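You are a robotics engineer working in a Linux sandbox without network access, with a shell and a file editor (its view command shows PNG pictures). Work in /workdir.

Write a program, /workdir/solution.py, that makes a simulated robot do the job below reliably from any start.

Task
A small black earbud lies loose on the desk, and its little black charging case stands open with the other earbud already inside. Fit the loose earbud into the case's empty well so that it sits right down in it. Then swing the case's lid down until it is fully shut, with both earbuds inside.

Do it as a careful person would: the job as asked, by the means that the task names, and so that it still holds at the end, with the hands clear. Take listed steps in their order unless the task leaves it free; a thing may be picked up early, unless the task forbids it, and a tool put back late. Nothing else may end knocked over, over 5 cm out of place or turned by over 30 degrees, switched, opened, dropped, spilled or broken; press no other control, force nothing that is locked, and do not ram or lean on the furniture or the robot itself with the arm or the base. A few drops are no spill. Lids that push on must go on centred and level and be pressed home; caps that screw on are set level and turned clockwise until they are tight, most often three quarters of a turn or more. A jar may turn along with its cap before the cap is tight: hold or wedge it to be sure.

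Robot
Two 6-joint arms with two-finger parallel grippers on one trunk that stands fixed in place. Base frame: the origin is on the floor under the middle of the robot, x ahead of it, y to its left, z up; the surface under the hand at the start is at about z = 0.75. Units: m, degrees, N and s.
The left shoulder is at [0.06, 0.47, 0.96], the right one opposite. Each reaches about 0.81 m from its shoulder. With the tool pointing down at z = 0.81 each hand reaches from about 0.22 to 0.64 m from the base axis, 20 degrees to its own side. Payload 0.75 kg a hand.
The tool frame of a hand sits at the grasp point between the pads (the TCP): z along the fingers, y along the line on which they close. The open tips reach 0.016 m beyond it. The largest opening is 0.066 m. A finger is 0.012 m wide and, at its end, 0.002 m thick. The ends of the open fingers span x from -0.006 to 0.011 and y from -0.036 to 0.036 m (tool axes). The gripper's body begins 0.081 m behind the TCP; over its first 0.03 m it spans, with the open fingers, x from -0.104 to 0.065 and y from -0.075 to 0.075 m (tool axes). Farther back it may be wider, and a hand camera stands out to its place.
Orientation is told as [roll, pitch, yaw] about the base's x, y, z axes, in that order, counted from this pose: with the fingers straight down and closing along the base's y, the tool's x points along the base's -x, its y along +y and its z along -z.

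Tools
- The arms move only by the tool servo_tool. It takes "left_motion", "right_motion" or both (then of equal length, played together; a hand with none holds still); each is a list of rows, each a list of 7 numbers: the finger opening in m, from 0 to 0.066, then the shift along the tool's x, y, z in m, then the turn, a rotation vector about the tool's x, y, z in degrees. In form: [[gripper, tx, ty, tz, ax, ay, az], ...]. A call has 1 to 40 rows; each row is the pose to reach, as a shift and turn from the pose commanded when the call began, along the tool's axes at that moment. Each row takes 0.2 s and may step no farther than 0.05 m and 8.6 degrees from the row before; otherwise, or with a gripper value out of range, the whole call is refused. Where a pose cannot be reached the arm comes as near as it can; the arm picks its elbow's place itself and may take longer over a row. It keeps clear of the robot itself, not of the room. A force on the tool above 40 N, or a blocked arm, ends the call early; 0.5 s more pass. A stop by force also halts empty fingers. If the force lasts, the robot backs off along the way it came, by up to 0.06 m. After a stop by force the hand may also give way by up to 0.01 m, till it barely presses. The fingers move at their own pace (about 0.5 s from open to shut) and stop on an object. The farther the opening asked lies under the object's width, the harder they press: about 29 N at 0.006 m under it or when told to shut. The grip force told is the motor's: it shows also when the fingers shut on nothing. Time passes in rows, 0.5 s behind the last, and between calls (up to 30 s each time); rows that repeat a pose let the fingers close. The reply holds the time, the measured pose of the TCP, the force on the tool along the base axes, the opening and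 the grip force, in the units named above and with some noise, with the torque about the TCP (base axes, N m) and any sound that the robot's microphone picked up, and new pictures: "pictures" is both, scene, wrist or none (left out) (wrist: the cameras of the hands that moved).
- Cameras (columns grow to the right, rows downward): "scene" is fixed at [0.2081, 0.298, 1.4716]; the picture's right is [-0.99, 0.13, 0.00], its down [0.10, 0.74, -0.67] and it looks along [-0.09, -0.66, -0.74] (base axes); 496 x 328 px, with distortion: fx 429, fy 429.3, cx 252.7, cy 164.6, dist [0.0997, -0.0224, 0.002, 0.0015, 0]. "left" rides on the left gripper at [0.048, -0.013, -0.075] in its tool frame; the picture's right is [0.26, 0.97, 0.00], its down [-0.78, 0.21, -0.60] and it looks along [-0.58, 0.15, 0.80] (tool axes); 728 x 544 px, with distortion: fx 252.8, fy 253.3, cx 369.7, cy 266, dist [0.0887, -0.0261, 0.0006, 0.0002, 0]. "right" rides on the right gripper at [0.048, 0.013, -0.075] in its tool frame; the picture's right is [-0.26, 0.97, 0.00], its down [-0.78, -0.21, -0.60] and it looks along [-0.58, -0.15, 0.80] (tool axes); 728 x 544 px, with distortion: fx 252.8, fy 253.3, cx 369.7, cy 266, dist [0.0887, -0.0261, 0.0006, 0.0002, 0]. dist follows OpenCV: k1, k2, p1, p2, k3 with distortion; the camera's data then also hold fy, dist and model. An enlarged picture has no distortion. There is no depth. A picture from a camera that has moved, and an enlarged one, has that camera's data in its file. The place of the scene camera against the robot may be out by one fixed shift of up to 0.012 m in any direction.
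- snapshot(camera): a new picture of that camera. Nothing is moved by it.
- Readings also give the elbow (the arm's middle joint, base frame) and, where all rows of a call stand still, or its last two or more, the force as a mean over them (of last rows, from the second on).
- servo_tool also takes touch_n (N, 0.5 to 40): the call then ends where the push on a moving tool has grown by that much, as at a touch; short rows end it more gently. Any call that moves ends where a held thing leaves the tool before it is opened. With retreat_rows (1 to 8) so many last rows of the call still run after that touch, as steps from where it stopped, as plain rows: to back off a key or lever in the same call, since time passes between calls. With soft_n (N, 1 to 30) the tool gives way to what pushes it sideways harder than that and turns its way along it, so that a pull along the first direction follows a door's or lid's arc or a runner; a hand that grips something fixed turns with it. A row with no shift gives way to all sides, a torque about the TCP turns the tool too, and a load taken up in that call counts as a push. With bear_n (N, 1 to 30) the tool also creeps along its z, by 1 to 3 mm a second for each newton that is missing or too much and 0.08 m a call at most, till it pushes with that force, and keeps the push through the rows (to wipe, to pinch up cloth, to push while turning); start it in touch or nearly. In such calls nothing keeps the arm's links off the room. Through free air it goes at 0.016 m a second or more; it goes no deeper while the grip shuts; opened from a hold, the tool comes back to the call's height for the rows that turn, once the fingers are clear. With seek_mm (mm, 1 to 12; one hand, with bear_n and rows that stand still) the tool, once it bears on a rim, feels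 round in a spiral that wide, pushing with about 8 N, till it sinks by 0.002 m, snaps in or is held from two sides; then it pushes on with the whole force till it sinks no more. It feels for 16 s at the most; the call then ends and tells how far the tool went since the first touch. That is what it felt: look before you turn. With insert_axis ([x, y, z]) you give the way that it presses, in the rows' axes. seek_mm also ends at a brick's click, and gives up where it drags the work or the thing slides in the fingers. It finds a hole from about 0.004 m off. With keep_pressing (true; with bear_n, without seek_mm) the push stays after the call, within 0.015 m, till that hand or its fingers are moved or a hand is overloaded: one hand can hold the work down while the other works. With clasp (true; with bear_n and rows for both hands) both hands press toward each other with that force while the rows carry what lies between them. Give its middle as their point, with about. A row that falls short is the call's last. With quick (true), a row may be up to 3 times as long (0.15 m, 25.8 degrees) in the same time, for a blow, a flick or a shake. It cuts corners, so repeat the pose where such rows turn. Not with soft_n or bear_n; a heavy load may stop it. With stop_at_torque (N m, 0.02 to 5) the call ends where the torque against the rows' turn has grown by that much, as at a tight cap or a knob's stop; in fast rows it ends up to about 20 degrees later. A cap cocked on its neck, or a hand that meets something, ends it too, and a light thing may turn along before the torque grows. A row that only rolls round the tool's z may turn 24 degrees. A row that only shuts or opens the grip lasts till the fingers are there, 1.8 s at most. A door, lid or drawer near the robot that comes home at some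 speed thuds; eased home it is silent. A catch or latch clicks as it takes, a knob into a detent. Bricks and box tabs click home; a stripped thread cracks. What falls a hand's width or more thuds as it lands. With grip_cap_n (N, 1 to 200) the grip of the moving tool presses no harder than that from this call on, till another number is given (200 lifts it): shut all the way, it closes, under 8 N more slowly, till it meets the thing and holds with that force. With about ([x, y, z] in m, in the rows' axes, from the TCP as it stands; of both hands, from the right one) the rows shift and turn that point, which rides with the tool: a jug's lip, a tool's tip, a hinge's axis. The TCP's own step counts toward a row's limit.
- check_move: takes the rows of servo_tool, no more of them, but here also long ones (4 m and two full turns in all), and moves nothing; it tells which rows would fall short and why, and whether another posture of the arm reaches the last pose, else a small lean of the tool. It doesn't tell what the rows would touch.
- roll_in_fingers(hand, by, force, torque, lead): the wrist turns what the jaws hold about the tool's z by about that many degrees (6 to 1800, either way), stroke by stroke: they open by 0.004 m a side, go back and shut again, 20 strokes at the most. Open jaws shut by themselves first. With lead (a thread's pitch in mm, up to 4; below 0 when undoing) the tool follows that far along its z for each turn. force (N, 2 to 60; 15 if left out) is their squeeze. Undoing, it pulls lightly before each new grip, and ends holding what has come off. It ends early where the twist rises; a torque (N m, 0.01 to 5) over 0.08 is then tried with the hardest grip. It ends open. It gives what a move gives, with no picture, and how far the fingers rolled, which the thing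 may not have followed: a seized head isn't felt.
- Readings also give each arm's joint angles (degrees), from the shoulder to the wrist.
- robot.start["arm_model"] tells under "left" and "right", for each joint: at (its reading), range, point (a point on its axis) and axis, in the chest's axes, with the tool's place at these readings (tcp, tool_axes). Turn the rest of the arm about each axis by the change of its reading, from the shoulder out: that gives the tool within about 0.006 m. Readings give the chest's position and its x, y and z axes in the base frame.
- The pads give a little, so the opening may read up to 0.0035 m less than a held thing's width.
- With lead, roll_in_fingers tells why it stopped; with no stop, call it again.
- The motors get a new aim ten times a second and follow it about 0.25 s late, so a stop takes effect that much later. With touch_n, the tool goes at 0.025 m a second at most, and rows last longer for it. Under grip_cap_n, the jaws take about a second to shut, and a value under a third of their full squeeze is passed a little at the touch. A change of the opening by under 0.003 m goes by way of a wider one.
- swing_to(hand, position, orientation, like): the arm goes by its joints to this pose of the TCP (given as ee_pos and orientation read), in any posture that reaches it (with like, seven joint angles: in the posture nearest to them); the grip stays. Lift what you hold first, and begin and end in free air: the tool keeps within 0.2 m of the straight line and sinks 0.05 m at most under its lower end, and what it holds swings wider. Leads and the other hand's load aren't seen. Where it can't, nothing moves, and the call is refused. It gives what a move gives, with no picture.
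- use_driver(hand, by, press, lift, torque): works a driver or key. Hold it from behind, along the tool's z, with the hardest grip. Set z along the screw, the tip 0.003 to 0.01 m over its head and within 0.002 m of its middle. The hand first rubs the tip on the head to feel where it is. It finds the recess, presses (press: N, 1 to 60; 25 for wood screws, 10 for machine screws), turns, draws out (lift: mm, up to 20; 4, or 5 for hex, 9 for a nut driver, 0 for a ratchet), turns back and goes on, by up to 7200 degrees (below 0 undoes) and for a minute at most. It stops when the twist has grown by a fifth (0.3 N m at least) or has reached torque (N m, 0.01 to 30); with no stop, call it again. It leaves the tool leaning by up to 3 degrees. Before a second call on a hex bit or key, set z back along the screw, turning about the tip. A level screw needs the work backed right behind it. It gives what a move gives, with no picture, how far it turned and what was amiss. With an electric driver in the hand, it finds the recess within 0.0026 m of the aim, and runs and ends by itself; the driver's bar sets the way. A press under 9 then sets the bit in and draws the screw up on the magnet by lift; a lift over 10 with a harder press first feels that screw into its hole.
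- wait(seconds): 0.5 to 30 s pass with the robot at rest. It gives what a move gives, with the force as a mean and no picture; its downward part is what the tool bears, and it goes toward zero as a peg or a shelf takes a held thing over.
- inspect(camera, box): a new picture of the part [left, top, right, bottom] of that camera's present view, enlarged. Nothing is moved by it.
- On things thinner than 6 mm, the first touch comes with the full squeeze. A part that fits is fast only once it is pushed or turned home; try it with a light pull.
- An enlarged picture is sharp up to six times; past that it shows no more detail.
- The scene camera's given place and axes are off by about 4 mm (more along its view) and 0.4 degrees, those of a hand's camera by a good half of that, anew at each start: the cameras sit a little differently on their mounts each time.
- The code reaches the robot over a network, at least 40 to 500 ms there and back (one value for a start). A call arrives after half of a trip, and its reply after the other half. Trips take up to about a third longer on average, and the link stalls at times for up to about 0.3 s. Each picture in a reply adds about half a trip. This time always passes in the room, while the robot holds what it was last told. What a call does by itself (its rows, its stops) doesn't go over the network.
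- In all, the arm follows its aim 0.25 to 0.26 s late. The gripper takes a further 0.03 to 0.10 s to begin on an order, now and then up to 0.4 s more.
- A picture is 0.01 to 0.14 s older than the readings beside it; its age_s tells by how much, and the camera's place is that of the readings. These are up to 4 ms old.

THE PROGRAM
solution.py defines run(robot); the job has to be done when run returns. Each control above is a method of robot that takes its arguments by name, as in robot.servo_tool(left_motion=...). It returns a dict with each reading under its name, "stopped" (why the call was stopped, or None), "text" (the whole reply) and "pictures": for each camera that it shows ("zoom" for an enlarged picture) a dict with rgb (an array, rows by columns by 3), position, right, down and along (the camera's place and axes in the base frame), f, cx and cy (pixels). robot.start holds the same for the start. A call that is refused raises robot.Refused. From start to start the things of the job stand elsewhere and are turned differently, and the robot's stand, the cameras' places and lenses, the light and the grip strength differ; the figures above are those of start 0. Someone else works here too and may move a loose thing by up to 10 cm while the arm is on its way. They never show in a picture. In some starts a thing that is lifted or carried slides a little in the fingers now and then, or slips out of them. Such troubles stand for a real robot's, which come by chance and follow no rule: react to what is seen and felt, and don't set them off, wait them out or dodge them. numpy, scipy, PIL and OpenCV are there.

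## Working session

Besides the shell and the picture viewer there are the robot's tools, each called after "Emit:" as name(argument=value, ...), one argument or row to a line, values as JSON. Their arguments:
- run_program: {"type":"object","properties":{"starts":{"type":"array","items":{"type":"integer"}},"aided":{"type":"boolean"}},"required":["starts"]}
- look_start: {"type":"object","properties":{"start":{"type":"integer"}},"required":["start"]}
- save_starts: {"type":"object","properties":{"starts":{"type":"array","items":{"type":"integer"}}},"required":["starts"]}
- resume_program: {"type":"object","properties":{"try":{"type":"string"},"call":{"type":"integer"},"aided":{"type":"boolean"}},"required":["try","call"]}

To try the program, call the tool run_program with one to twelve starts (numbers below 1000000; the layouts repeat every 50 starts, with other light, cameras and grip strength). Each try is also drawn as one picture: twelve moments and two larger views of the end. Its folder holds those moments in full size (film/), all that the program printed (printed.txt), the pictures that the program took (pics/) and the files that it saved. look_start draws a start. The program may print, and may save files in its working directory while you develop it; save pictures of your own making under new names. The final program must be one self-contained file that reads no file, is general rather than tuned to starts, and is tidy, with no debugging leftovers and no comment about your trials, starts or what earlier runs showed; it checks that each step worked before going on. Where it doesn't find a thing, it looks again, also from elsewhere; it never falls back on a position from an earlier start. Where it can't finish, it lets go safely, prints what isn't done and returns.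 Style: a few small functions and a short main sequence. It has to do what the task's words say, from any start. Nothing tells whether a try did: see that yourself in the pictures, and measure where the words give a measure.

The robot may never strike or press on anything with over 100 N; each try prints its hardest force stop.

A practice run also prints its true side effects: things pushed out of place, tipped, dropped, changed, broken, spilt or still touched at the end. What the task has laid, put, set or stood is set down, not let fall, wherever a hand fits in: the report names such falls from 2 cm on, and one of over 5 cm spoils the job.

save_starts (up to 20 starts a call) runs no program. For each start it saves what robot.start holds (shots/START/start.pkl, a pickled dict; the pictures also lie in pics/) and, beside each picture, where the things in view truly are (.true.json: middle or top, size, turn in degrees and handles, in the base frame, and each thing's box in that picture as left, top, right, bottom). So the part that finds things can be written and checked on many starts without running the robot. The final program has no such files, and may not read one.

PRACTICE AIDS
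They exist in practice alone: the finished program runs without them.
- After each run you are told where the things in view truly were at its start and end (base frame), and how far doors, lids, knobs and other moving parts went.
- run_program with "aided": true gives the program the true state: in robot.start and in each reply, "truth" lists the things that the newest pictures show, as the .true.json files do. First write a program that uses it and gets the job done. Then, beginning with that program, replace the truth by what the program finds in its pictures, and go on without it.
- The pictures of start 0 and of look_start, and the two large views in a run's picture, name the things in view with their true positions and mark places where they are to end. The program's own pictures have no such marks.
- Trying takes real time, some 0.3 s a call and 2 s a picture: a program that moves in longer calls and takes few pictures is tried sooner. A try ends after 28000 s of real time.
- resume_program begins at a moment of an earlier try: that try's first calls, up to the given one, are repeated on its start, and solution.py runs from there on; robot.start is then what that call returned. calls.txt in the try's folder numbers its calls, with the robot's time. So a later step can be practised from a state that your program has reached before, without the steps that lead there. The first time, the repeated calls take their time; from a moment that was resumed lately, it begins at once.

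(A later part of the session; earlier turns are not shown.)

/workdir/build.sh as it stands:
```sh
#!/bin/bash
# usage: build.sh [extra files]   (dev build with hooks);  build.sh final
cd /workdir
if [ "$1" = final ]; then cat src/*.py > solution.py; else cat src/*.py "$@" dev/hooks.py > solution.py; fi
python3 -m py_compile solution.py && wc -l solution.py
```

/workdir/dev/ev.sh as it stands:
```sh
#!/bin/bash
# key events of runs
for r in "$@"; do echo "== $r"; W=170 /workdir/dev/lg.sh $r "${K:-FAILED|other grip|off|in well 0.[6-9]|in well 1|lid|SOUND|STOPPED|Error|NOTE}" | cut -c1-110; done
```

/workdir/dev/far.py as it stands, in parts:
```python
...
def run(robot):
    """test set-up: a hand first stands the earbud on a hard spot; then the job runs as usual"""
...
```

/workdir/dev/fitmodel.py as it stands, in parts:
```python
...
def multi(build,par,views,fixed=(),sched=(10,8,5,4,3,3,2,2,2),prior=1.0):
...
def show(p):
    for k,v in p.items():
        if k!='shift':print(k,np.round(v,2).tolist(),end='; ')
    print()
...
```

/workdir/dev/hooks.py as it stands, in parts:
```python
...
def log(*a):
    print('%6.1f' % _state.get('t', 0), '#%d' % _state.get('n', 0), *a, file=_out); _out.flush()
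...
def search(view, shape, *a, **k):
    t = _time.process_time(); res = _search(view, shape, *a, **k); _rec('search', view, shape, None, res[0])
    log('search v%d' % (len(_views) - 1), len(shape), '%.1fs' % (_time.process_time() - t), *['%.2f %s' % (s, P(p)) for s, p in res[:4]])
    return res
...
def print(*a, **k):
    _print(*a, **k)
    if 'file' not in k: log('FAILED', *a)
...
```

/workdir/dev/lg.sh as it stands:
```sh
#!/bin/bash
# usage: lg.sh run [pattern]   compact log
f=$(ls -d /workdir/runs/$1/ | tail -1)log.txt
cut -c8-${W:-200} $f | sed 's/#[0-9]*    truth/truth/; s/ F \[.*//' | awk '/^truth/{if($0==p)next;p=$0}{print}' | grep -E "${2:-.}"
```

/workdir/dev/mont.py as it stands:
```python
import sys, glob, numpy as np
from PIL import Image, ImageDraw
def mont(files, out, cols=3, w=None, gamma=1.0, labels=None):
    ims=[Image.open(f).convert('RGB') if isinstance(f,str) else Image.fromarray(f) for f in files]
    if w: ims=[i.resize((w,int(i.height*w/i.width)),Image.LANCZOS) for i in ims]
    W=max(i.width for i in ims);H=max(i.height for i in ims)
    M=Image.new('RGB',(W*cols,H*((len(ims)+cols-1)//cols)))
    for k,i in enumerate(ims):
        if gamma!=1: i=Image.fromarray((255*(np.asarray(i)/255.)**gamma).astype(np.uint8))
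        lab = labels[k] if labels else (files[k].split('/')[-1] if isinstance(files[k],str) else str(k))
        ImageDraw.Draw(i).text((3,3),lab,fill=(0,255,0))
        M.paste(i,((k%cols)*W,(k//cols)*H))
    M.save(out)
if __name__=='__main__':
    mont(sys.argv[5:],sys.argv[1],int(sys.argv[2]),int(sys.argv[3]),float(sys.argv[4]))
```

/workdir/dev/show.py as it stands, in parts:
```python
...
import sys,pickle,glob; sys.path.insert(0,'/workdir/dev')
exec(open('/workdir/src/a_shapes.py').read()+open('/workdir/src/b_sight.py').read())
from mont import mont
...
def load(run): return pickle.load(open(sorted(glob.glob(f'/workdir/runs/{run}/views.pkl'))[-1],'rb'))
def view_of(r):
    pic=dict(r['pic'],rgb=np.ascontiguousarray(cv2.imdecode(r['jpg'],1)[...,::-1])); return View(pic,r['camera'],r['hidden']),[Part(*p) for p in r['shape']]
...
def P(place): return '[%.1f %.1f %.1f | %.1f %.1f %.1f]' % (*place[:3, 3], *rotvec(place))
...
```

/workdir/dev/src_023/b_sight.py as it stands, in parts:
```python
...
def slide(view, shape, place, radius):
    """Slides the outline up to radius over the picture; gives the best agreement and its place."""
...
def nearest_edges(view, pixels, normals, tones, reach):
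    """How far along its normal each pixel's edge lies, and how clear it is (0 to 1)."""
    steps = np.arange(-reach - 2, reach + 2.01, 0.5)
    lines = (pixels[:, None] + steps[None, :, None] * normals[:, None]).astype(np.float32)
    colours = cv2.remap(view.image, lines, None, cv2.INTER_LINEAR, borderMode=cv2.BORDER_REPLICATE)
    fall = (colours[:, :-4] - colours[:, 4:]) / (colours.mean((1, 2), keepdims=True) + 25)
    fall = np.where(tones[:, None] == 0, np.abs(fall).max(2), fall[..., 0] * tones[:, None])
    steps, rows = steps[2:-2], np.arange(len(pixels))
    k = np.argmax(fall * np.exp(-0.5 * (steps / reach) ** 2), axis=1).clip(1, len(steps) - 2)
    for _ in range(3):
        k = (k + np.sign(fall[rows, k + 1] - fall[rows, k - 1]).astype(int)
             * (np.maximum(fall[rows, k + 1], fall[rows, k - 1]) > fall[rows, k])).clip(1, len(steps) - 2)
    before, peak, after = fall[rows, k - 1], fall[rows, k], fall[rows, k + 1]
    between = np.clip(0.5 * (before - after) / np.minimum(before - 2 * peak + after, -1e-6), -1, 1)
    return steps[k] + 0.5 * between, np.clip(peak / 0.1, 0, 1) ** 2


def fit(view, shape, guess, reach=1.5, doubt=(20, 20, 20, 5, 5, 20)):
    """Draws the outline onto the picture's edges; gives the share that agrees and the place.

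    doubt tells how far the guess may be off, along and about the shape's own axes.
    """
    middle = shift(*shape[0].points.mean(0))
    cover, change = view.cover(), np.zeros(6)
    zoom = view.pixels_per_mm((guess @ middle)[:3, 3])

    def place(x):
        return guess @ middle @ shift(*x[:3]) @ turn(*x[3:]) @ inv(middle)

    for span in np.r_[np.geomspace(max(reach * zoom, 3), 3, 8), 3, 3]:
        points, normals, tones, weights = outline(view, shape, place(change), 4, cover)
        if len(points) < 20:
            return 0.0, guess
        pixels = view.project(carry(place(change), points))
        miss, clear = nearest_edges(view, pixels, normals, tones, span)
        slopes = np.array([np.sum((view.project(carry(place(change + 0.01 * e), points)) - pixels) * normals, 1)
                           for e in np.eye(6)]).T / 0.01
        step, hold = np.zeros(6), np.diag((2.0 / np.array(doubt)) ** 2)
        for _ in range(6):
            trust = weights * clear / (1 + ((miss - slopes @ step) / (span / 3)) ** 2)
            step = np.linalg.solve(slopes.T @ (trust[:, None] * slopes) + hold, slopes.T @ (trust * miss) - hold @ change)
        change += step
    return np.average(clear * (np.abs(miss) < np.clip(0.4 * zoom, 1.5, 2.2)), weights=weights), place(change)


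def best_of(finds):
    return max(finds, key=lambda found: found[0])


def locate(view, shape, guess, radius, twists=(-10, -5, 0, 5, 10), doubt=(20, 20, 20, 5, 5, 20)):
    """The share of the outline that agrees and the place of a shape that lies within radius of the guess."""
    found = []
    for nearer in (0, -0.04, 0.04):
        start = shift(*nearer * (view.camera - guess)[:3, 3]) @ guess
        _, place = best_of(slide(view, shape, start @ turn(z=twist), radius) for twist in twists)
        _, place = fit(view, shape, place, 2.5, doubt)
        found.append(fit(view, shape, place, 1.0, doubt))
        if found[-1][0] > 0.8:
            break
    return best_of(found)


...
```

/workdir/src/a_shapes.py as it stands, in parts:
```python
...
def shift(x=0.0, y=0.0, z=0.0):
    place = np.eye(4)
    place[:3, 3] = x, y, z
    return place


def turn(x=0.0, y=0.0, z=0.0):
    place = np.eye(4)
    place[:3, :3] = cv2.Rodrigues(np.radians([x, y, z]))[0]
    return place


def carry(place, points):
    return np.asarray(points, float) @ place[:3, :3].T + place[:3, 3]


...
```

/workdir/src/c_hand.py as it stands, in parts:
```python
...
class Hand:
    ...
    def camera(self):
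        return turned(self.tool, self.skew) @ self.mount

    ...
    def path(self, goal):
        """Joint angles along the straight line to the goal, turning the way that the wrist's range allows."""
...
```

Emit:
run_program(
  starts=[168,169,178],
  aided=true,
)

```text
start 168: the program ran to its end; ended at 297 s after 157 calls; force stops 0; side effects: none; picture: runs/026_start168/film.png
truly, at the start (base frame, m): left earbud middle [0.311, 0.027, 0.759], turned -85.0 degrees; left earbud well top [0.28, -0.135, 0.754], turned -88.0 degrees; earbud case lid middle [0.309, -0.15, 0.784], turned to 105.0 degrees (shut 0.0, open 105.0); keyboard space key middle [0.393, 0.064, 0.759], slid to -0.0 (shut 0.0, open 0.002); keyboard m key middle [0.41, 0.035, 0.759], slid to -0.0 (shut 0.0, open 0.002); keyboard n key middle [0.411, 0.053, 0.759], slid to -0.0 (shut 0.0, open 0.002); keyboard keypad enter key middle [0.387, -0.209, 0.759], slid to -0.0 (shut 0.0, open 0.002); keyboard comma key middle [0.409, 0.016, 0.759], slid to -0.0 (shut 0.0, open 0.002); keyboard b key middle [0.412, 0.072, 0.759], slid to -0.0 (shut 0.0, open 0.002); keyboard right alt key middle [0.389, -0.01, 0.759], slid to -0.0 (shut 0.0, open 0.002); keyboard dot key middle [0.408, -0.002, 0.759], slid to -0.0 (shut 0.0, open 0.002); keyboard v key middle [0.413, 0.09, 0.759], slid to -0.0 (shut 0.0, open 0.002); right earbud middle [0.28, -0.165, 0.763], turned -90.0 degrees; keyboard j key middle [0.429, 0.043, 0.759], slid to -0.0 (shut 0.0, open 0.002); keyboard keypad dot key middle [0.379, -0.19, 0.759], slid to -0.0 (shut 0.0, open 0.002); keyboard k key middle [0.428, 0.025, 0.759], slid to -0.0 (shut 0.0, open 0.002)
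truly, at the end (base frame, m): left earbud middle [0.275, -0.136, 0.763], turned -89.0 degrees; left earbud well top [0.276, -0.135, 0.754], turned -87.0 degrees; earbud case lid middle [0.276, -0.15, 0.777], turned to -0.0 degrees (shut 0.0, open 105.0); cord sleeve middle [0.316, 0.349, 0.758], turned -87.0 degrees; keyboard control key middle [0.4, 0.184, 0.759], slid to -0.0 (shut 0.0, open 0.002); upright mouse middle [0.448, -0.395, 0.792], turned -102.0 degrees; keyboard function key middle [0.398, 0.158, 0.759], slid to -0.0 (shut 0.0, open 0.002); headphone lead middle [0.403, 0.353, 0.758]; keyboard shift key middle [0.418, 0.176, 0.759], slid to -0.0 (shut 0.0, open 0.002); keyboard keypad enter key middle [0.387, -0.209, 0.759], slid to -0.0 (shut 0.0, open 0.002); keyboard caps lock key middle [0.437, 0.179, 0.759], slid to -0.0 (shut 0.0, open 0.002); keyboard keypad dot key middle [0.379, -0.19, 0.759], slid to -0.0 (shut 0.0, open 0.002); keyboard alt key middle [0.397, 0.135, 0.759], slid to -0.0 (shut 0.0, open 0.002); mouse mat middle [0.446, -0.363, 0.751], turned -94.0 degrees; keyboard z key middle [0.416, 0.146, 0.759], slid to -0.0 (shut 0.0, open 0.002); keyboard keypad three key middle [0.397, -0.191, 0.759], slid to -0.0 (shut 0.0, open 0.002)
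truly, parts that move: earbud case lid turns from 0 (shut) to 105 (open) degrees: 105 at the start, -0 to 105 on the way, -0 at the end; keyboard space key slides from 0 (shut) to 2 (open) mm: -0 at the start, -0 to -0 on the way, -0 at the end; keyboard m key slides from 0 (shut) to 2 (open) mm: -0 at the start, -0 to -0 on the way, -0 at the end; keyboard n key slides from 0 (shut) to 2 (open) mm: -0 at the start, -0 to -0 on the way, -0 at the end; keyboard keypad enter key slides from 0 (shut) to 2 (open) mm: -0 at the start, -0 to -0 on the way, -0 at the end; keyboard comma key slides from 0 (shut) to 2 (open) mm: -0 at the start, -0 to -0 on the way, -0 at the end; keyboard b key slides from 0 (shut) to 2 (open) mm: -0 at the start, -0 to -0 on the way, -0 at the end; keyboard right alt key slides from 0 (shut) to 2 (open) mm: -0 at the start, -0 to -0 on the way, -0 at the end

start 169: the program ran to its end; ended at 330 s after 172 calls; force stops 0; side effects: none; picture: runs/026_start169/film.png
truly, at the start (base frame, m): left earbud middle [0.275, 0.063, 0.759], turned -73.0 degrees; left earbud well top [0.28, -0.135, 0.754], turned -88.0 degrees; earbud case lid middle [0.309, -0.15, 0.784], turned to 105.0 degrees (shut 0.0, open 105.0); left monitor power button middle [0.493, -0.266, 1.101], slid to -0.0 (shut 0.0, open 0.002); keyboard keypad enter key middle [0.387, -0.209, 0.759], slid to -0.0 (shut 0.0, open 0.002); keyboard keypad dot key middle [0.379, -0.19, 0.759], slid to -0.0 (shut 0.0, open 0.002); keyboard keypad three key middle [0.397, -0.191, 0.759], slid to -0.0 (shut 0.0, open 0.002); right earbud middle [0.28, -0.165, 0.763], turned -90.0 degrees; keyboard keypad plus key middle [0.424, -0.211, 0.759], slid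 to -0.0 (shut 0.0, open 0.002); speaker louder button middle [0.619, -0.282, 0.965], slid to -0.0 (shut 0.0, open 0.001); keyboard keypad zero key middle [0.38, -0.163, 0.759], slid to -0.0 (shut 0.0, open 0.002); left monitor middle [0.535, -0.027, 1.23], turned to -0.0 degrees (shut 0.0, open 14.0); keyboard keypad six key middle [0.416, -0.193, 0.759], slid to -0.0 (shut 0.0, open 0.002); keyboard keypad two key middle [0.398, -0.173, 0.759], slid to -0.0 (shut 0.0, open 0.002); keyboard keypad five key middle [0.417, -0.174, 0.759], slid to -0.0 (shut 0.0, open 0.002); keyboard keypad nine key middle [0.434, -0.194, 0.759], slid to -0.0 (shut 0.0, open 0.002)
truly, at the end (base frame, m): left earbud middle [0.276, -0.136, 0.763], turned -88.0 degrees; left earbud well top [0.277, -0.135, 0.754], turned -86.0 degrees; earbud case lid middle [0.277, -0.15, 0.777], turned to -0.0 degrees (shut 0.0, open 105.0); left monitor power button middle [0.493, -0.266, 1.101], slid to -0.0 (shut 0.0, open 0.002); cord sleeve middle [0.316, 0.349, 0.758], turned -87.0 degrees; upright mouse middle [0.448, -0.395, 0.792], turned -102.0 degrees; keyboard control key middle [0.4, 0.184, 0.759], slid to -0.0 (shut 0.0, open 0.002); keyboard keypad enter key middle [0.387, -0.209, 0.759], slid to -0.0 (shut 0.0, open 0.002); keyboard function key middle [0.398, 0.158, 0.759], slid to -0.0 (shut 0.0, open 0.002); keyboard shift key middle [0.418, 0.176, 0.759], slid to -0.0 (shut 0.0, open 0.002); keyboard keypad dot key middle [0.379, -0.19, 0.759], slid to -0.0 (shut 0.0, open 0.002); mouse mat middle [0.446, -0.363, 0.751], turned -94.0 degrees; headphone lead middle [0.403, 0.353, 0.758]; keyboard alt key middle [0.397, 0.135, 0.759], slid to -0.0 (shut 0.0, open 0.002); right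 earbud middle [0.277, -0.165, 0.763], turned -89.0 degrees; keyboard caps lock key middle [0.437, 0.179, 0.759], slid to -0.0 (shut 0.0, open 0.002)
truly, parts that move: earbud case lid turns from 0 (shut) to 105 (open) degrees: 105 at the start, -0 to 105 on the way, -0 at the end; left monitor power button slides from 0 (shut) to 2 (open) mm: -0 at the start, -0 to -0 on the way, -0 at the end; keyboard keypad enter key slides from 0 (shut) to 2 (open) mm: -0 at the start, -0 to -0 on the way, -0 at the end; keyboard keypad dot key slides from 0 (shut) to 2 (open) mm: -0 at the start, -0 to -0 on the way, -0 at the end; keyboard keypad three key slides from 0 (shut) to 2 (open) mm: -0 at the start, -0 to -0 on the way, -0 at the end; keyboard keypad plus key slides from 0 (shut) to 2 (open) mm: -0 at the start, -0 to -0 on the way, -0 at the end; speaker louder button slides from 0 (shut) to 1 (open) mm: -0 at the start, -0 to -0 on the way, -0 at the end; keyboard keypad zero key slides from 0 (shut) to 2 (open) mm: -0 at the start, -0 to -0 on the way, -0 at the end
Trouble: a thing is not to be seen where it should be

start 178: the program ran to its end; ended at 277 s after 148 calls; force stops 0; side effects: none; picture: runs/026_start178/film.png
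truly, at the start (base frame, m): left earbud middle [0.22, 0.05, 0.759], turned -81.0 degrees; left earbud well top [0.28, -0.135, 0.754], turned -88.0 degrees; earbud case lid middle [0.309, -0.15, 0.784], turned to 105.0 degrees (shut 0.0, open 105.0); keyboard menu key middle [0.387, -0.038, 0.759], slid to -0.0 (shut 0.0, open 0.002); keyboard right alt key middle [0.389, -0.01, 0.759], slid to -0.0 (shut 0.0, open 0.002); keyboard right control key middle [0.386, -0.066, 0.759], slid to -0.0 (shut 0.0, open 0.002); keyboard slash key middle [0.407, -0.021, 0.759], slid to -0.0 (shut 0.0, open 0.002); keyboard left arrow key middle [0.384, -0.093, 0.759], slid to -0.0 (shut 0.0, open 0.002); keyboard right shift key middle [0.405, -0.055, 0.759], slid to -0.0 (shut 0.0, open 0.002); keyboard dot key middle [0.408, -0.002, 0.759], slid to -0.0 (shut 0.0, open 0.002); keyboard comma key middle [0.409, 0.016, 0.759], slid to -0.0 (shut 0.0, open 0.002); keyboard down arrow key middle [0.383, -0.112, 0.759], slid to -0.0 (shut 0.0, open 0.002); earbud case middle [0.28, -0.15, 0.759], turned -90.0 degrees; keyboard m key middle [0.41, 0.035, 0.759], slid to -0.0 (shut 0.0, open 0.002); keyboard space key middle [0.393, 0.064, 0.759], slid to -0.0 (shut 0.0, open 0.002); keyboard quote key middle [0.425, -0.031, 0.759], slid to -0.0 (shut 0.0, open 0.002)
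truly, at the end (base frame, m): left earbud middle [0.274, -0.136, 0.763], turned -89.0 degrees; left earbud well top [0.275, -0.135, 0.754], turned -87.0 degrees; earbud case lid middle [0.275, -0.15, 0.777], turned to -0.0 degrees (shut 0.0, open 105.0); left monitor power button middle [0.493, -0.266, 1.101], slid to -0.0 (shut 0.0, open 0.002); upper mouse button middle [0.474, -0.408, 0.813], slid to -0.0 (shut 0.0, open 0.001); cord sleeve middle [0.316, 0.349, 0.758], turned -87.0 degrees; upright mouse middle [0.448, -0.395, 0.792], turned -102.0 degrees; keyboard control key middle [0.4, 0.184, 0.759], slid to -0.0 (shut 0.0, open 0.002); keyboard function key middle [0.398, 0.158, 0.759], slid to -0.0 (shut 0.0, open 0.002); keyboard shift key middle [0.418, 0.176, 0.759], slid to -0.0 (shut 0.0, open 0.002); keyboard keypad enter key middle [0.387, -0.209, 0.759], slid to -0.0 (shut 0.0, open 0.002); mouse mat middle [0.446, -0.363, 0.751], turned -94.0 degrees; keyboard alt key middle [0.397, 0.135, 0.759], slid to -0.0 (shut 0.0, open 0.002); headphone lead middle [0.403, 0.353, 0.758]; keyboard caps lock key middle [0.437, 0.179, 0.759], slid to -0.0 (shut 0.0, open 0.002); keyboard z key middle [0.416, 0.146, 0.759], slid to -0.0 (shut 0.0, open 0.002)
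truly, parts that move: earbud case lid turns from 0 (shut) to 105 (open) degrees: 105 at the start, -0 to 105 on the way, -0 at the end; keyboard menu key slides from 0 (shut) to 2 (open) mm: -0 at the start, -0 to -0 on the way, -0 at the end; keyboard right alt key slides from 0 (shut) to 2 (open) mm: -0 at the start, -0 to -0 on the way, -0 at the end; keyboard right control key slides from 0 (shut) to 2 (open) mm: -0 at the start, -0 to -0 on the way, -0 at the end; keyboard slash key slides from 0 (shut) to 2 (open) mm: -0 at the start, -0 to -0 on the way, -0 at the end; keyboard left arrow key slides from 0 (shut) to 2 (open) mm: -0 at the start, -0 to -0 on the way, -0 at the end; keyboard right shift key slides from 0 (shut) to 2 (open) mm: -0 at the start, -0 to -0 on the way, -0 at the end; keyboard dot key slides from 0 (shut) to 2 (open) mm: -0 at the start, -0 to -0 on the way, -0 at the end
```

```bash
cd /workdir && for s in 168 169 178; do K='NOTE|FAILED|other grip|in well 1|opening 9.7|search' dev/ev.sh 026_start$s | cut -c1-90; done; W=200 dev/lg.sh 026_start169 | grep -B9 FAILED | cut -c1-140
```

```text
== 026_start168
#5 search v1 3 2.6s 0.79 [314.0 9.1 750.0 | -0.0 -0.0 -90.0] 0.54 [313.0 7.6 750.0 | 0.0 0
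#10 other grip left ('[308.1 11.7 752.5 | yaw -85.7 tilt 0.0]', 'room 103.7')
#13 NOTE setup a thing is not to be seen where it should be
#19 search v9 3 2.7s 0.70 [326.1 80.5 750.0 | 0.0 0.0 -75.0] 0.54 [324.8 79.7 750.0 | 0.0 
#22 other grip left ('[326.3 82.7 755.5 | yaw -79.8 tilt 0.0]', 'room 166.2')
#35 opening 9.7 -> 17.0 20.8 [321.5 87.4 758.3 | yaw -81.6 tilt 0.1]
#45 NOTE set up [325.0 150.0 751.7 | 0.0 0.0 -81.4]
#50 search v22 5 2.7s 0.57 [281.5 -155.2 750.0 | -0.0 -0.0 -90.0] 0.54 [281.7 -154.4 750.0
#59 search v31 3 3.3s 0.53 [187.5 -145.9 750.0 | 0.0 0.0 180.0] 0.51 [279.5 -136.9 750.0 |
#62 search v36 3 2.8s 0.53 [275.9 -174.2 750.0 | 0.0 0.0 15.0] 0.49 [191.6 -239.6 750.0 | 
#65 search v41 3 3.5s 0.79 [335.1 155.0 750.0 | 0.0 0.0 -75.0] 0.66 [334.3 153.9 750.0 | -
#67 other grip right False
#73 search v46 3 3.3s 0.84 [328.0 145.2 750.0 | 0.0 0.0 -75.0] 0.57 [328.8 143.9 750.0 | -
#76 other grip left ('[329.1 144.7 756.1 | yaw -80.0 tilt 0.0]', 'room 225.6')
#87 opening 9.7 -> 16.9 21.8 [327.5 149.5 758.1 | yaw -81.5 tilt 0.2]
#106 search v60 3 3.6s 0.84 [311.2 -47.1 750.0 | -0.0 -0.0 -90.0] 0.58 [312.7 -47.0 750.0 
#117 opening 9.7 -> 14.9 20.0 [310.8 -46.1 756.8 | yaw 2.7 tilt 6.0]
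#141 in well 1 [1.0 -0.5 0.2 | -0.1 1.3 -0.2]
== 026_start169
#5 search v1 3 2.6s 0.77 [278.3 69.9 750.0 | 0.0 0.0 -75.0] 0.62 [278.3 68.1 750.0 | -0.0 
#10 other grip left ('[277.7 67.7 748.4 | yaw -72.7 tilt 0.0]', 'room 154.3')
#19 opening 9.7 -> 16.9 23.1 [278.5 64.0 749.0 | yaw -72.2 tilt 0.2]
#29 NOTE set up [225.0 185.0 742.4 | 0.0 0.0 -42.5]
#34 search v13 5 3.6s 0.58 [276.5 -153.1 750.0 | -0.0 -0.0 -105.0] 0.57 [276.7 -152.4 750.
#43 search v22 3 2.9s 0.53 [280.0 -153.2 750.0 | 0.0 0.0 15.0] 0.49 [275.9 -37.5 750.0 | -
#46 search v27 3 3.7s 0.53 [188.4 -244.1 750.0 | -0.0 -0.0 -105.0] 0.49 [279.6 -140.5 750.
#49 search v32 3 3.4s 0.63 [217.3 176.8 750.0 | 0.0 0.0 -45.0] 0.60 [217.0 174.8 750.0 | 0
#54 other grip right False
#60 search v37 3 2.7s 0.64 [225.9 184.7 750.0 | 0.0 0.0 -45.0] 0.53 [226.6 183.8 750.0 | -
#63 other grip left ('[226.7 183.8 748.1 | yaw -42.2 tilt 12.0]', 'room 231.2')
#74 opening 9.7 -> 16.9 24.2 [225.3 186.3 749.0 | yaw -42.6 tilt 12.1]
#94 search v51 3 3.7s 0.81 [302.9 14.3 750.0 | -0.0 -0.0 -90.0] 0.58 [302.6 13.0 750.0 | 0
#103 FAILED Trouble: a thing is not to be seen where it should be
#112 search v59 5 3.5s 0.66 [281.2 -152.2 750.0 | -0.0 -0.0 -90.0] 0.63 [280.7 -151.3 750.
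#118 search v66 3 3.4s 0.81 [296.6 -56.5 750.0 | -0.0 -0.0 -90.0] 0.58 [298.1 -56.4 750.0 
#129 opening 9.7 -> 14.9 33.0 [297.2 -51.9 758.5 | yaw -2.8 tilt 6.2]
#156 in well 1 [1.0 -0.9 0.4 | 0.3 1.3 0.3]
== 026_start178
#5 search v1 3 2.6s 0.69 [215.6 56.0 750.0 | -0.0 -0.0 -90.0] 0.53 [216.1 55.6 750.0 | 0.0
#10 other grip left ('[219.7 47.5 772.1 | yaw 12.5 tilt 12.0]', 'room 123.2')
#20 opening 9.7 -> 15.0 29.0 [220.0 54.0 756.3 | yaw 13.8 tilt 12.1]
#30 NOTE set up [290.0 200.0 750.9 | -0.0 -0.0 -116.1]
#35 search v13 5 3.6s 0.62 [274.3 -135.4 750.0 | -0.0 -0.0 -90.0] 0.58 [274.3 -135.4 750.0
#39 search v19 5 3.3s 0.51 [267.5 -136.3 750.0 | 0.0 0.0 90.0] 0.51 [268.2 -136.5 750.0 | 
#48 search v28 3 3.3s 0.49 [193.9 -133.8 750.0 | -0.0 -0.0 -105.0] 0.47 [267.4 -20.4 750.0
#51 search v33 3 2.7s 0.50 [195.3 -239.6 750.0 | -0.0 -0.0 -105.0] 0.49 [180.7 -181.7 750.
#54 search v38 3 2.8s 0.83 [281.8 208.3 750.0 | -0.0 -0.0 -120.0] 0.60 [281.3 208.4 750.0 
#56 other grip right False
#62 search v43 3 3.5s 0.75 [291.8 198.1 750.0 | -0.0 -0.0 -120.0] 0.53 [290.7 197.0 750.0 
#65 other grip left ('[292.0 200.3 756.3 | yaw -116.7 tilt 0.0]', 'room 260.5')
#75 opening 9.7 -> 17.0 23.5 [292.5 197.6 755.4 | yaw -115.9 tilt 0.4]
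#94 search v56 3 3.5s 0.65 [283.4 -43.6 750.0 | -0.0 -0.0 -90.0] 0.55 [282.8 -44.1 750.0 |
#111 opening 9.7 -> 15.100000000000001 28.7 [281.6 -43.3 761.3 | yaw -3.1 tilt 6.0]
#132 in well 1 [0.8 -0.9 0.9 | 1.0 1.4 0.2]
#97 check 2 rows every row is in reach
#98 opening 24.0 -> 23.8 0.0 [271.2 -29.5 900.9 | yaw 0.2 tilt 15.2]
#99 move r [300.0 14.6 820.6 | yaw -1.2 tilt 6.0] d 96.0 err [ 1.69  0.5  -1.2 ] [-0.04 -0.17 -0.27]
truth ([0.299, 0.022, 0.759], -92.0, 0) None 105.0
#100 locate v56 3 share 0.97 [301.7 14.6 752.9 | 0.4 -0.3 -91.6] vs guess [-0.1 1.7 -1.7 | 0.4 0.1 -0.4]
#101 move r [301.2 14.5 773.9 | yaw -1.6 tilt 6.0] d 45.2 err [0.61 2.06 1.46] [ 0.34  0.02 -0.19]
truth ([0.294, -0.047, 0.759], -92.0, 0) None 105.0
#102 locate v57 3 share 0.09 [301.2 17.5 756.2 | -3.4 -1.4 -83.3] vs guess [-3.0 -0.1 3.2 | -1.3 -3.2 8.3]
#103 locate v58 3 share 0.27 [316.9 23.2 750.0 | -5.1 -3.3 -83.0] vs guess [-9.1 15.4 -2.9 | -1.1 -5.4 8.5]
#103 FAILED Trouble: a thing is not to be seen where it should be
```

```bash
cd /workdir && cat > dev/shares.py <<'EOF'
import re,glob,sys,numpy as np
from collections import defaultdict
S=defaultdict(list)
for f in sorted(sum([glob.glob(f'runs/{p}_*/log.txt') for p in sys.argv[1:]],[])):
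    last_search=-9; name=f.split('/')[1]
    for l in open(f,errors='ignore'):
        m=re.search(r'#(\d+) search',l)
        if m: last_search=int(m[1])
        m=re.search(r'#(\d+) locate v(\d+) (\d) share ([\d.]+) \[(.*?)\] vs guess \[(.*?)\]',l)
        if not m: continue
        n,v,k,sh=int(m[1]),m[2],int(m[3]),float(m[4]); p=[float(x) for x in m[5].replace('|','').split()]
        stage='far' if n==last_search else 'zoom' if n==last_search+1 else 'look'
        if k==6: ok=abs(p[5]+90)<15 and 200<p[0]<310 and -235<p[1]<-115; S[('case',stage,ok)].append((sh,name,v))
        if k==1: S[('shut',stage,True)].append((sh,name,v))
        if k==3 and stage!='far': S[('bud',stage,sh>0.68)].append((sh,name,v))
for key in sorted(S):
    L=sorted(S[key],reverse=not key[2]); print(key,len(L),'median %.2f'%np.median([x[0] for x in L]),' '.join('%.2f(%s v%s)'%(s,n.replace('_start',':'),v) for s,n,v in L[:6]))
EOF
python3 dev/shares.py 022 023 024 026
```

```text
('bud', 'look', False) 85 median 0.31 0.46(026:168 v8) 0.45(022:58 v23) 0.41(023:29 v35) 0.40(023:39 v15) 0.39(023:39 v14) 0.38(024:119 v27)
('bud', 'look', True) 469 median 0.96 0.71(023:12 v89) 0.71(024:119 v25) 0.72(024:119 v24) 0.74(023:38 v17) 0.76(023:38 v16) 0.76(023:38 v18)
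('bud', 'zoom', False) 79 median 0.45 0.58(023:39 v167) 0.56(023:39 v203) 0.56(023:39 v108) 0.56(023:38 v134) 0.55(023:39 v181) 0.55(023:39 v145)
('bud', 'zoom', True) 61 median 0.97 0.73(022:61 v13) 0.74(023:38 v13) 0.78(023:29 v19) 0.89(024:126 v13) 0.91(022:60 v19) 0.92(022:54 v13)
('case', 'far', False) 116 median 0.51 0.68(022:61 v19) 0.66(023:29 v107) 0.66(022:56 v2) 0.65(022:61 v3) 0.64(024:118 v3) 0.64(023:29 v38)
('case', 'far', True) 64 median 0.84 0.33(022:61 v20) 0.33(024:127 v4) 0.45(023:12 v24) 0.49(024:122 v171) 0.64(024:121 v2) 0.74(023:12 v76)
('case', 'look', True) 252 median 0.84 0.71(023:29 v48) 0.72(023:12 v80) 0.72(026:178 v54) 0.74(022:52 v7) 0.74(022:60 v12) 0.74(023:39 v77)
('case', 'zoom', True) 60 median 0.81 0.73(023:39 v150) 0.73(026:168 v26) 0.74(024:121 v5) 0.75(022:54 v5) 0.76(023:39 v20) 0.76(023:39 v76)
('shut', 'look', True) 22 median 0.89 0.82(022:56 v46) 0.82(024:126 v37) 0.83(022:58 v50) 0.84(022:60 v35) 0.84(024:116 v37) 0.85(026:178 v78)
```

```bash
cd /workdir && W=200 dev/lg.sh 026_start178 | grep -E '^#(3[4-9]|40) ' | cut -c1-150; python3 dev/show.py 026_start178 3 480 14 17 20; cp /tmp/m.png /tmp/m1.png; python3 dev/show.py 024_start119 3 480 24 25 13 ; python3 -c "
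from PIL import Image
a,b=Image.open('/tmp/m1.png'),Image.open('/tmp/m.png'); c=Image.new('RGB',(a.width,a.height+b.height)); c.paste(a,(0,0)); c.paste(b,(0,a.height)); c.save('/tmp/m.png')"; W=200 dev/lg.sh 024_start119 | grep -E 'v2[3-7] ' | cut -c1-150
```

```text
#34 locate v12 4 share 0.46 [265.4 -189.8 898.6 | -0.0 -165.0 0.5] vs guess [4.6 0.7 0.7 | 0.0 0.0 -0.0]
#35 search v13 5 3.6s 0.62 [274.3 -135.4 750.0 | -0.0 -0.0 -90.0] 0.58 [274.3 -135.4 750.0 | 0.0 0.0 90.0] 0.44 [218.0 -216.4 750.0 | 0.0 0.0 90.0]
#35 locate v14 6 share 0.79 [272.7 -136.3 757.3 | 1.0 2.5 -92.2] vs guess [0.9 -1.6 7.3 | -1.0 2.2 -2.2]
#35 locate v15 6 share 0.50 [271.0 -138.1 765.7 | -0.3 0.3 87.8] vs guess [-2.7 3.3 15.7 | -0.0 0.3 -2.2]
#35 locate v16 6 share 0.32 [217.8 -219.7 747.2 | 2.0 6.3 88.4] vs guess [-3.3 0.2 -2.8 | 5.3 2.7 -1.5]
#36 locate v17 6 share 0.85 [273.4 -136.2 757.4 | 1.6 2.4 -92.3] vs guess [-0.1 0.7 0.0 | 0.4 0.4 -0.1]
#37 move r [270.0 -80.0 900.0 | yaw 0.0 tilt 15.0] d 109.5 err [ 0.63  0.19 -1.13] [-0.29  0.2   0.08]
#37 opening 66 -> 66.19999999999999 0.1 [270.6 -79.8 898.9 | yaw 0.0 tilt 15.2]
#38 locate v18 4 share 0.79 [270.4 -78.1 902.5 | 0.0 -164.8 0.4] vs guess [6.2 2.3 -2.9 | 0.0 0.0 -0.0]
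#39 search v19 5 3.3s 0.51 [267.5 -136.3 750.0 | 0.0 0.0 90.0] 0.51 [268.2 -136.5 750.0 | -0.0 -0.0 -90.0] 0.41 [282.7 -128.8 750.0 | 0.0 0.0 0.0]
#39 locate v20 6 share 0.54 [266.2 -135.1 757.7 | 3.9 -3.3 88.3] vs guess [1.2 1.2 7.7 | 0.4 -4.6 -1.6]
#39 locate v21 6 share 0.74 [266.6 -137.5 750.6 | -0.8 3.7 -91.2] vs guess [1.0 -1.5 0.6 | -2.9 1.8 -1.2]
#39 locate v22 6 share 0.31 [282.5 -127.9 752.8 | 2.1 -2.3 6.9] vs guess [-0.2 0.9 2.8 | 2.1 -2.3 6.9]
#40 locate v23 6 share 0.83 [267.4 -136.4 753.1 | 1.2 3.0 -91.8] vs guess [-1.2 0.6 2.5 | 1.7 0.9 -0.5]
#29 locate v23 3 share 0.99 [279.0 57.1 749.1 | 0.1 0.2 -74.0] vs guess [-0.2 0.0 -0.1 | -0.0 0.2 -0.0]
#32 locate v24 3 share 0.72 [279.7 58.8 765.6 | 5.3 6.2 -74.9] vs guess [-2.7 1.6 5.4 | 0.6 7.8 -1.3]
#36 locate v25 3 share 0.71 [301.5 -55.9 764.6 | 0.2 -0.1 -91.4] vs guess [-0.5 1.2 0.1 | 0.3 0.3 -0.0]
#42 locate v26 6 share 0.84 [282.9 -154.4 748.1 | 0.2 -1.1 -91.3] vs guess [-0.5 2.0 -0.6 | 0.8 -0.6 -0.0]
#43 locate v27 3 share 0.38 [281.4 -137.4 800.2 | 4.5 -33.1 -83.3] vs guess [-1.3 -1.0 48.0 | 24.4 -18.2 5.7]
```

View /tmp/m.png

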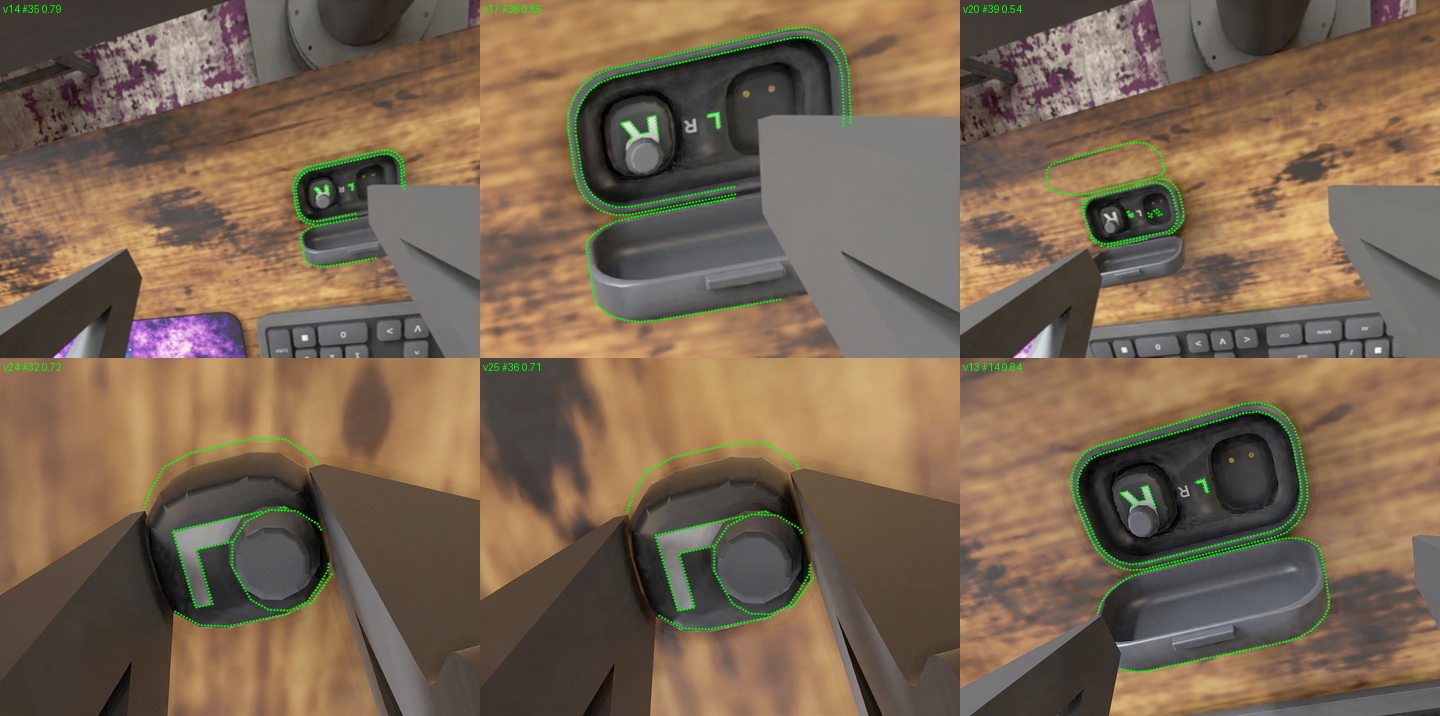

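```bash
cd /workdir && nproc && cat > dev/t_multi.py <<'EOF'
import sys,os; exec(open('/workdir/dev/show.py').read().split("if __name__")[0])
from multiprocessing import Pool
cv2.setNumThreads(1)
def starts(v,shape,g,radius=6):
    out=[]
    doubt=(20,20,20,5,5,20)
    _,p=fit(v,shape,g,1.0,doubt); out.append(fit(v,shape,p,1.0,doubt))
    for nearer in (0,-0.04,0.04):
        start = shift(*nearer * (v.camera - g)[:3, 3]) @ g
        _, s = best_of(slide(v, shape, start @ turn(z=t), radius) for t in (-10,-5,0,5,10))
        for reach in (2.5,1.0):
            _,p=fit(v,shape,s,reach,doubt); out.append(fit(v,shape,p,1.0,doubt))
    return out
def job(run):
    V=load(os.path.basename(run)); R=[]
    for i,r in enumerate(V):
        if r['kind']=='locate' and len(r['shape'])==3 and r['shape'][0][3]==0.15 and r['res'][0]>0.6:
            v,shape=view_of(r); o=starts(v,shape,r['guess'])
            R.append((run[-12:],i,r['res'][0],[x[0] for x in o],[x[1] for x in o],r['res'][1]))
    return R
if __name__=='__main__':
    with Pool(os.cpu_count()) as p: R=sum(p.map(job,sorted(glob.glob('/workdir/runs/02[2346]_*'))),[])
    pickle.dump(R,open('/tmp/multi.pkl','wb'))
    S=np.array([r[3] for r in R]); print(len(R),'fraction >0.85 per start',(S>0.85).mean(0).round(3))
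    for r in R:
        if r[2]<0.86 or max(r[3])<0.88: print(r[0],r[1],'%.2f'%r[2],np.round(r[3],2), P(inv(r[5])@r[4][int(np.argmax(r[3]))]))
EOF
time python3 dev/t_multi.py
```

```text
2
530 fraction >0.85 per start [0.9  0.97 0.98 0.97 0.99 0.97 0.98]
/022_start59 16 0.91 [0.2  0.2  0.29 0.21 0.37 0.17 0.27] [13.3 14.4 -65.2 | -1.3 4.0 -0.6]
/022_start61 13 0.73 [0.97 0.72 0.97 0.72 0.97 0.74 0.97] [-9.9 -7.0 -14.2 | -7.2 13.6 -4.8]
/022_start61 14 0.98 [0.13 0.11 0.11 0.11 0.1  0.11 0.1 ] [3.3 3.6 28.2 | 2.4 -15.6 26.6]
/023_start12 89 0.71 [0.96 0.7  0.96 0.71 0.96 0.71 0.96] [-2.1 -1.8 0.8 | -8.8 12.4 -0.4]
/023_start29 19 0.78 [0.94 0.77 0.94 0.77 0.94 0.94 0.94] [0.2 2.1 10.9 | -6.0 5.3 -2.5]
/023_start29 20 0.89 [0.25 0.31 0.34 0.32 0.24 0.13 0.11] [-8.4 3.1 10.6 | 17.2 -9.9 8.4]
/023_start29 23 0.88 [0.86 0.86 0.87 0.86 0.86 0.87 0.86] [0.0 0.0 -0.0 | 0.1 -0.0 0.0]
/023_start29 24 0.87 [0.86 0.86 0.86 0.86 0.86 0.86 0.86] [0.0 -0.0 -0.0 | -0.0 -0.0 0.0]
/023_start29 25 0.88 [0.87 0.87 0.88 0.88 0.88 0.87 0.88] [-0.0 0.0 0.0 | 0.0 -0.0 0.0]
/023_start38 13 0.74 [0.95 0.73 0.95 0.72 0.96 0.71 0.95] [-10.5 -2.7 -14.9 | -1.9 15.6 -2.2]
/023_start38 15 0.81 [0.9  0.8  0.89 0.8  0.89 0.8  0.89] [3.5 -1.4 -5.7 | -2.4 -4.4 -0.6]
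/023_start38 16 0.76 [0.18 0.9  0.76 0.9  0.9  0.91 0.76] [2.3 -0.9 -3.3 | -1.5 -3.8 -0.3]
/023_start38 17 0.74 [0.73 0.73 0.9  0.73 0.9  0.74 0.74] [2.8 -1.1 -4.1 | -1.5 -4.7 0.1]
/023_start38 18 0.76 [0.75 0.74 0.75 0.75 0.75 0.74 0.76] [0.0 -0.0 -0.0 | -0.0 -0.0 -0.0]
/023_start38 20 0.88 [0.88 0.88 0.88 0.88 0.88 0.88 0.88] [0.0 -0.0 -0.0 | -0.0 -0.0 -0.0]
/023_start38 22 0.88 [0.88 0.88 0.88 0.88 0.87 0.87 0.87] [0.0 -0.0 -0.0 | -0.0 -0.0 -0.0]
/023_start38 24 0.86 [0.84 0.84 0.84 0.84 0.84 0.84 0.84] [-0.0 0.0 0.0 | 0.0 -0.0 0.0]
024_start119 24 0.72 [0.97 0.72 0.97 0.71 0.97 0.72 0.97] [3.6 -1.0 -4.9 | -0.3 -7.6 1.4]
024_start119 25 0.71 [0.7  0.7  0.7  0.71 0.7  0.71 0.71] [-0.0 -0.0 0.0 | -0.0 0.0 -0.0]
024_start124 15 1.00 [0.12 0.18 0.16 0.16 0.18 0.18 0.18] [-40.2 -19.1 21.1 | -1.5 -0.9 -0.1]
026_start178 6 0.86 [0.39 0.85 0.97 0.85 0.97 0.85 0.85] [-7.3 -3.4 -14.3 | -4.5 5.6 0.7]
real	4m4.012s
user	6m54.938s
sys	0m0.611s
```

```bash
cd /workdir && cat > dev/t_multi2.py <<'EOF'
import sys,os; exec(open('/workdir/dev/show.py').read().split("if __name__")[0])
cases=[('022_start61',13),('023_start12',89),('023_start29',19),('023_start38',13),('023_start38',15),('023_start38',16),('023_start38',17),('023_start38',18),('024_start119',24),('024_start119',25),('026_start178',6)]
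for run,i in cases:
    r=load(run)[i]; v,shape=view_of(r); g=r['res'][1]; out=[]
    for nearer,pitch in ((0,0),(-.04,0),(-.04,-7),(-.04,7),(0,-7),(0,7)):
        top=shift(*carry(g,[0,0,12]))
        start=shift(*nearer*(v.camera-g)[:3,3]) @ top @ turn(*pitch*v.camera[:3,0]) @ inv(top) @ g
        _,s=best_of(slide(v,shape,start@turn(z=t),6) for t in (-10,-5,0,5,10)); o=[]
        for reach in (1.0,2.5):
            _,p=fit(v,shape,s,reach); o.append(fit(v,shape,p,1.0)[0])
        out.append('%.2f/%.2f'%tuple(o))
    print(run,i,*out)
EOF
python3 dev/t_multi2.py
```

```text
022_start61 13 0.71/0.72 0.72/0.71 0.71/0.72 0.72/0.73 0.74/0.72 0.73/0.72
023_start12 89 0.70/0.70 0.70/0.70 0.70/0.70 0.70/0.69 0.71/0.70 0.69/0.70
023_start29 19 0.79/0.74 0.80/0.79 0.76/0.76 0.74/0.77 0.94/0.79 0.77/0.74
023_start38 13 0.72/0.73 0.71/0.72 0.74/0.72 0.71/0.70 0.73/0.73 0.70/0.71
023_start38 15 0.81/0.80 0.90/0.81 0.90/0.81 0.81/0.81 0.81/0.80 0.80/0.80
023_start38 16 0.77/0.90 0.90/0.76 0.90/0.90 0.90/0.90 0.90/0.90 0.76/0.90
023_start38 17 0.74/0.73 0.90/0.73 0.90/0.74 0.73/0.74 0.74/0.73 0.73/0.73
023_start38 18 0.75/0.75 0.75/0.74 0.75/0.75 0.75/0.76 0.75/0.75 0.76/0.75
024_start119 24 0.71/0.72 0.97/0.72 0.97/0.71 0.72/0.71 0.97/0.72 0.71/0.72
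024_start119 25 0.71/0.71 0.71/0.71 0.99/0.99 0.70/0.70 0.99/0.99 0.70/0.71
026_start178 6 0.80/0.85 0.85/0.85 0.81/0.80 0.84/0.85 0.80/0.81 0.85/0.84
```

```bash
cd /workdir && python3 - <<'EOF'
exec(open('/dev/stdin').read()) if False else None
def sub(p, pairs):
    s=open(p).read()
    for a,b in pairs:
        assert s.count(a)==1, (p,a,s.count(a))
        s=s.replace(a,b)
    open(p,'w').write(s)
sub('src/b_sight.py', [('''        _, place = best_of(slide(view, shape, start @ turn(z=twist), radius) for twist in twists)
        _, place = fit(view, shape, place, 2.5, doubt)
        found.append(fit(view, shape, place, 1.0, doubt))
        if found[-1][0] > 0.8:
''','''        _, start = best_of(slide(view, shape, start @ turn(z=twist), radius) for twist in twists)
        for reach in (1.0, 2.5):
            _, place = fit(view, shape, start, reach, doubt)
            found.append(fit(view, shape, place, 1.0, doubt))
        if best_of(found)[0] > 0.8:
'''),
("def fit(view, shape, guess, reach=1.5, doubt=(20, 20, 20, 5, 5, 20)):","def fit(view, shape, guess, reach, doubt):"),
("    between = np.clip(0.5 * (before","    finer = np.clip(0.5 * (before"),
("steps[k] + 0.5 * between,","steps[k] + 0.5 * finer,"),
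])
EOF
cat > dev/sub.py <<'EOF'
def sub(p, pairs):
    s=open(p).read()
    for a,b in pairs:
        assert s.count(a)==1, (p,a,s.count(a))
        s=s.replace(a,b)
    open(p,'w').write(s)
EOF
./build.sh
```

```text
913 solution.py
```

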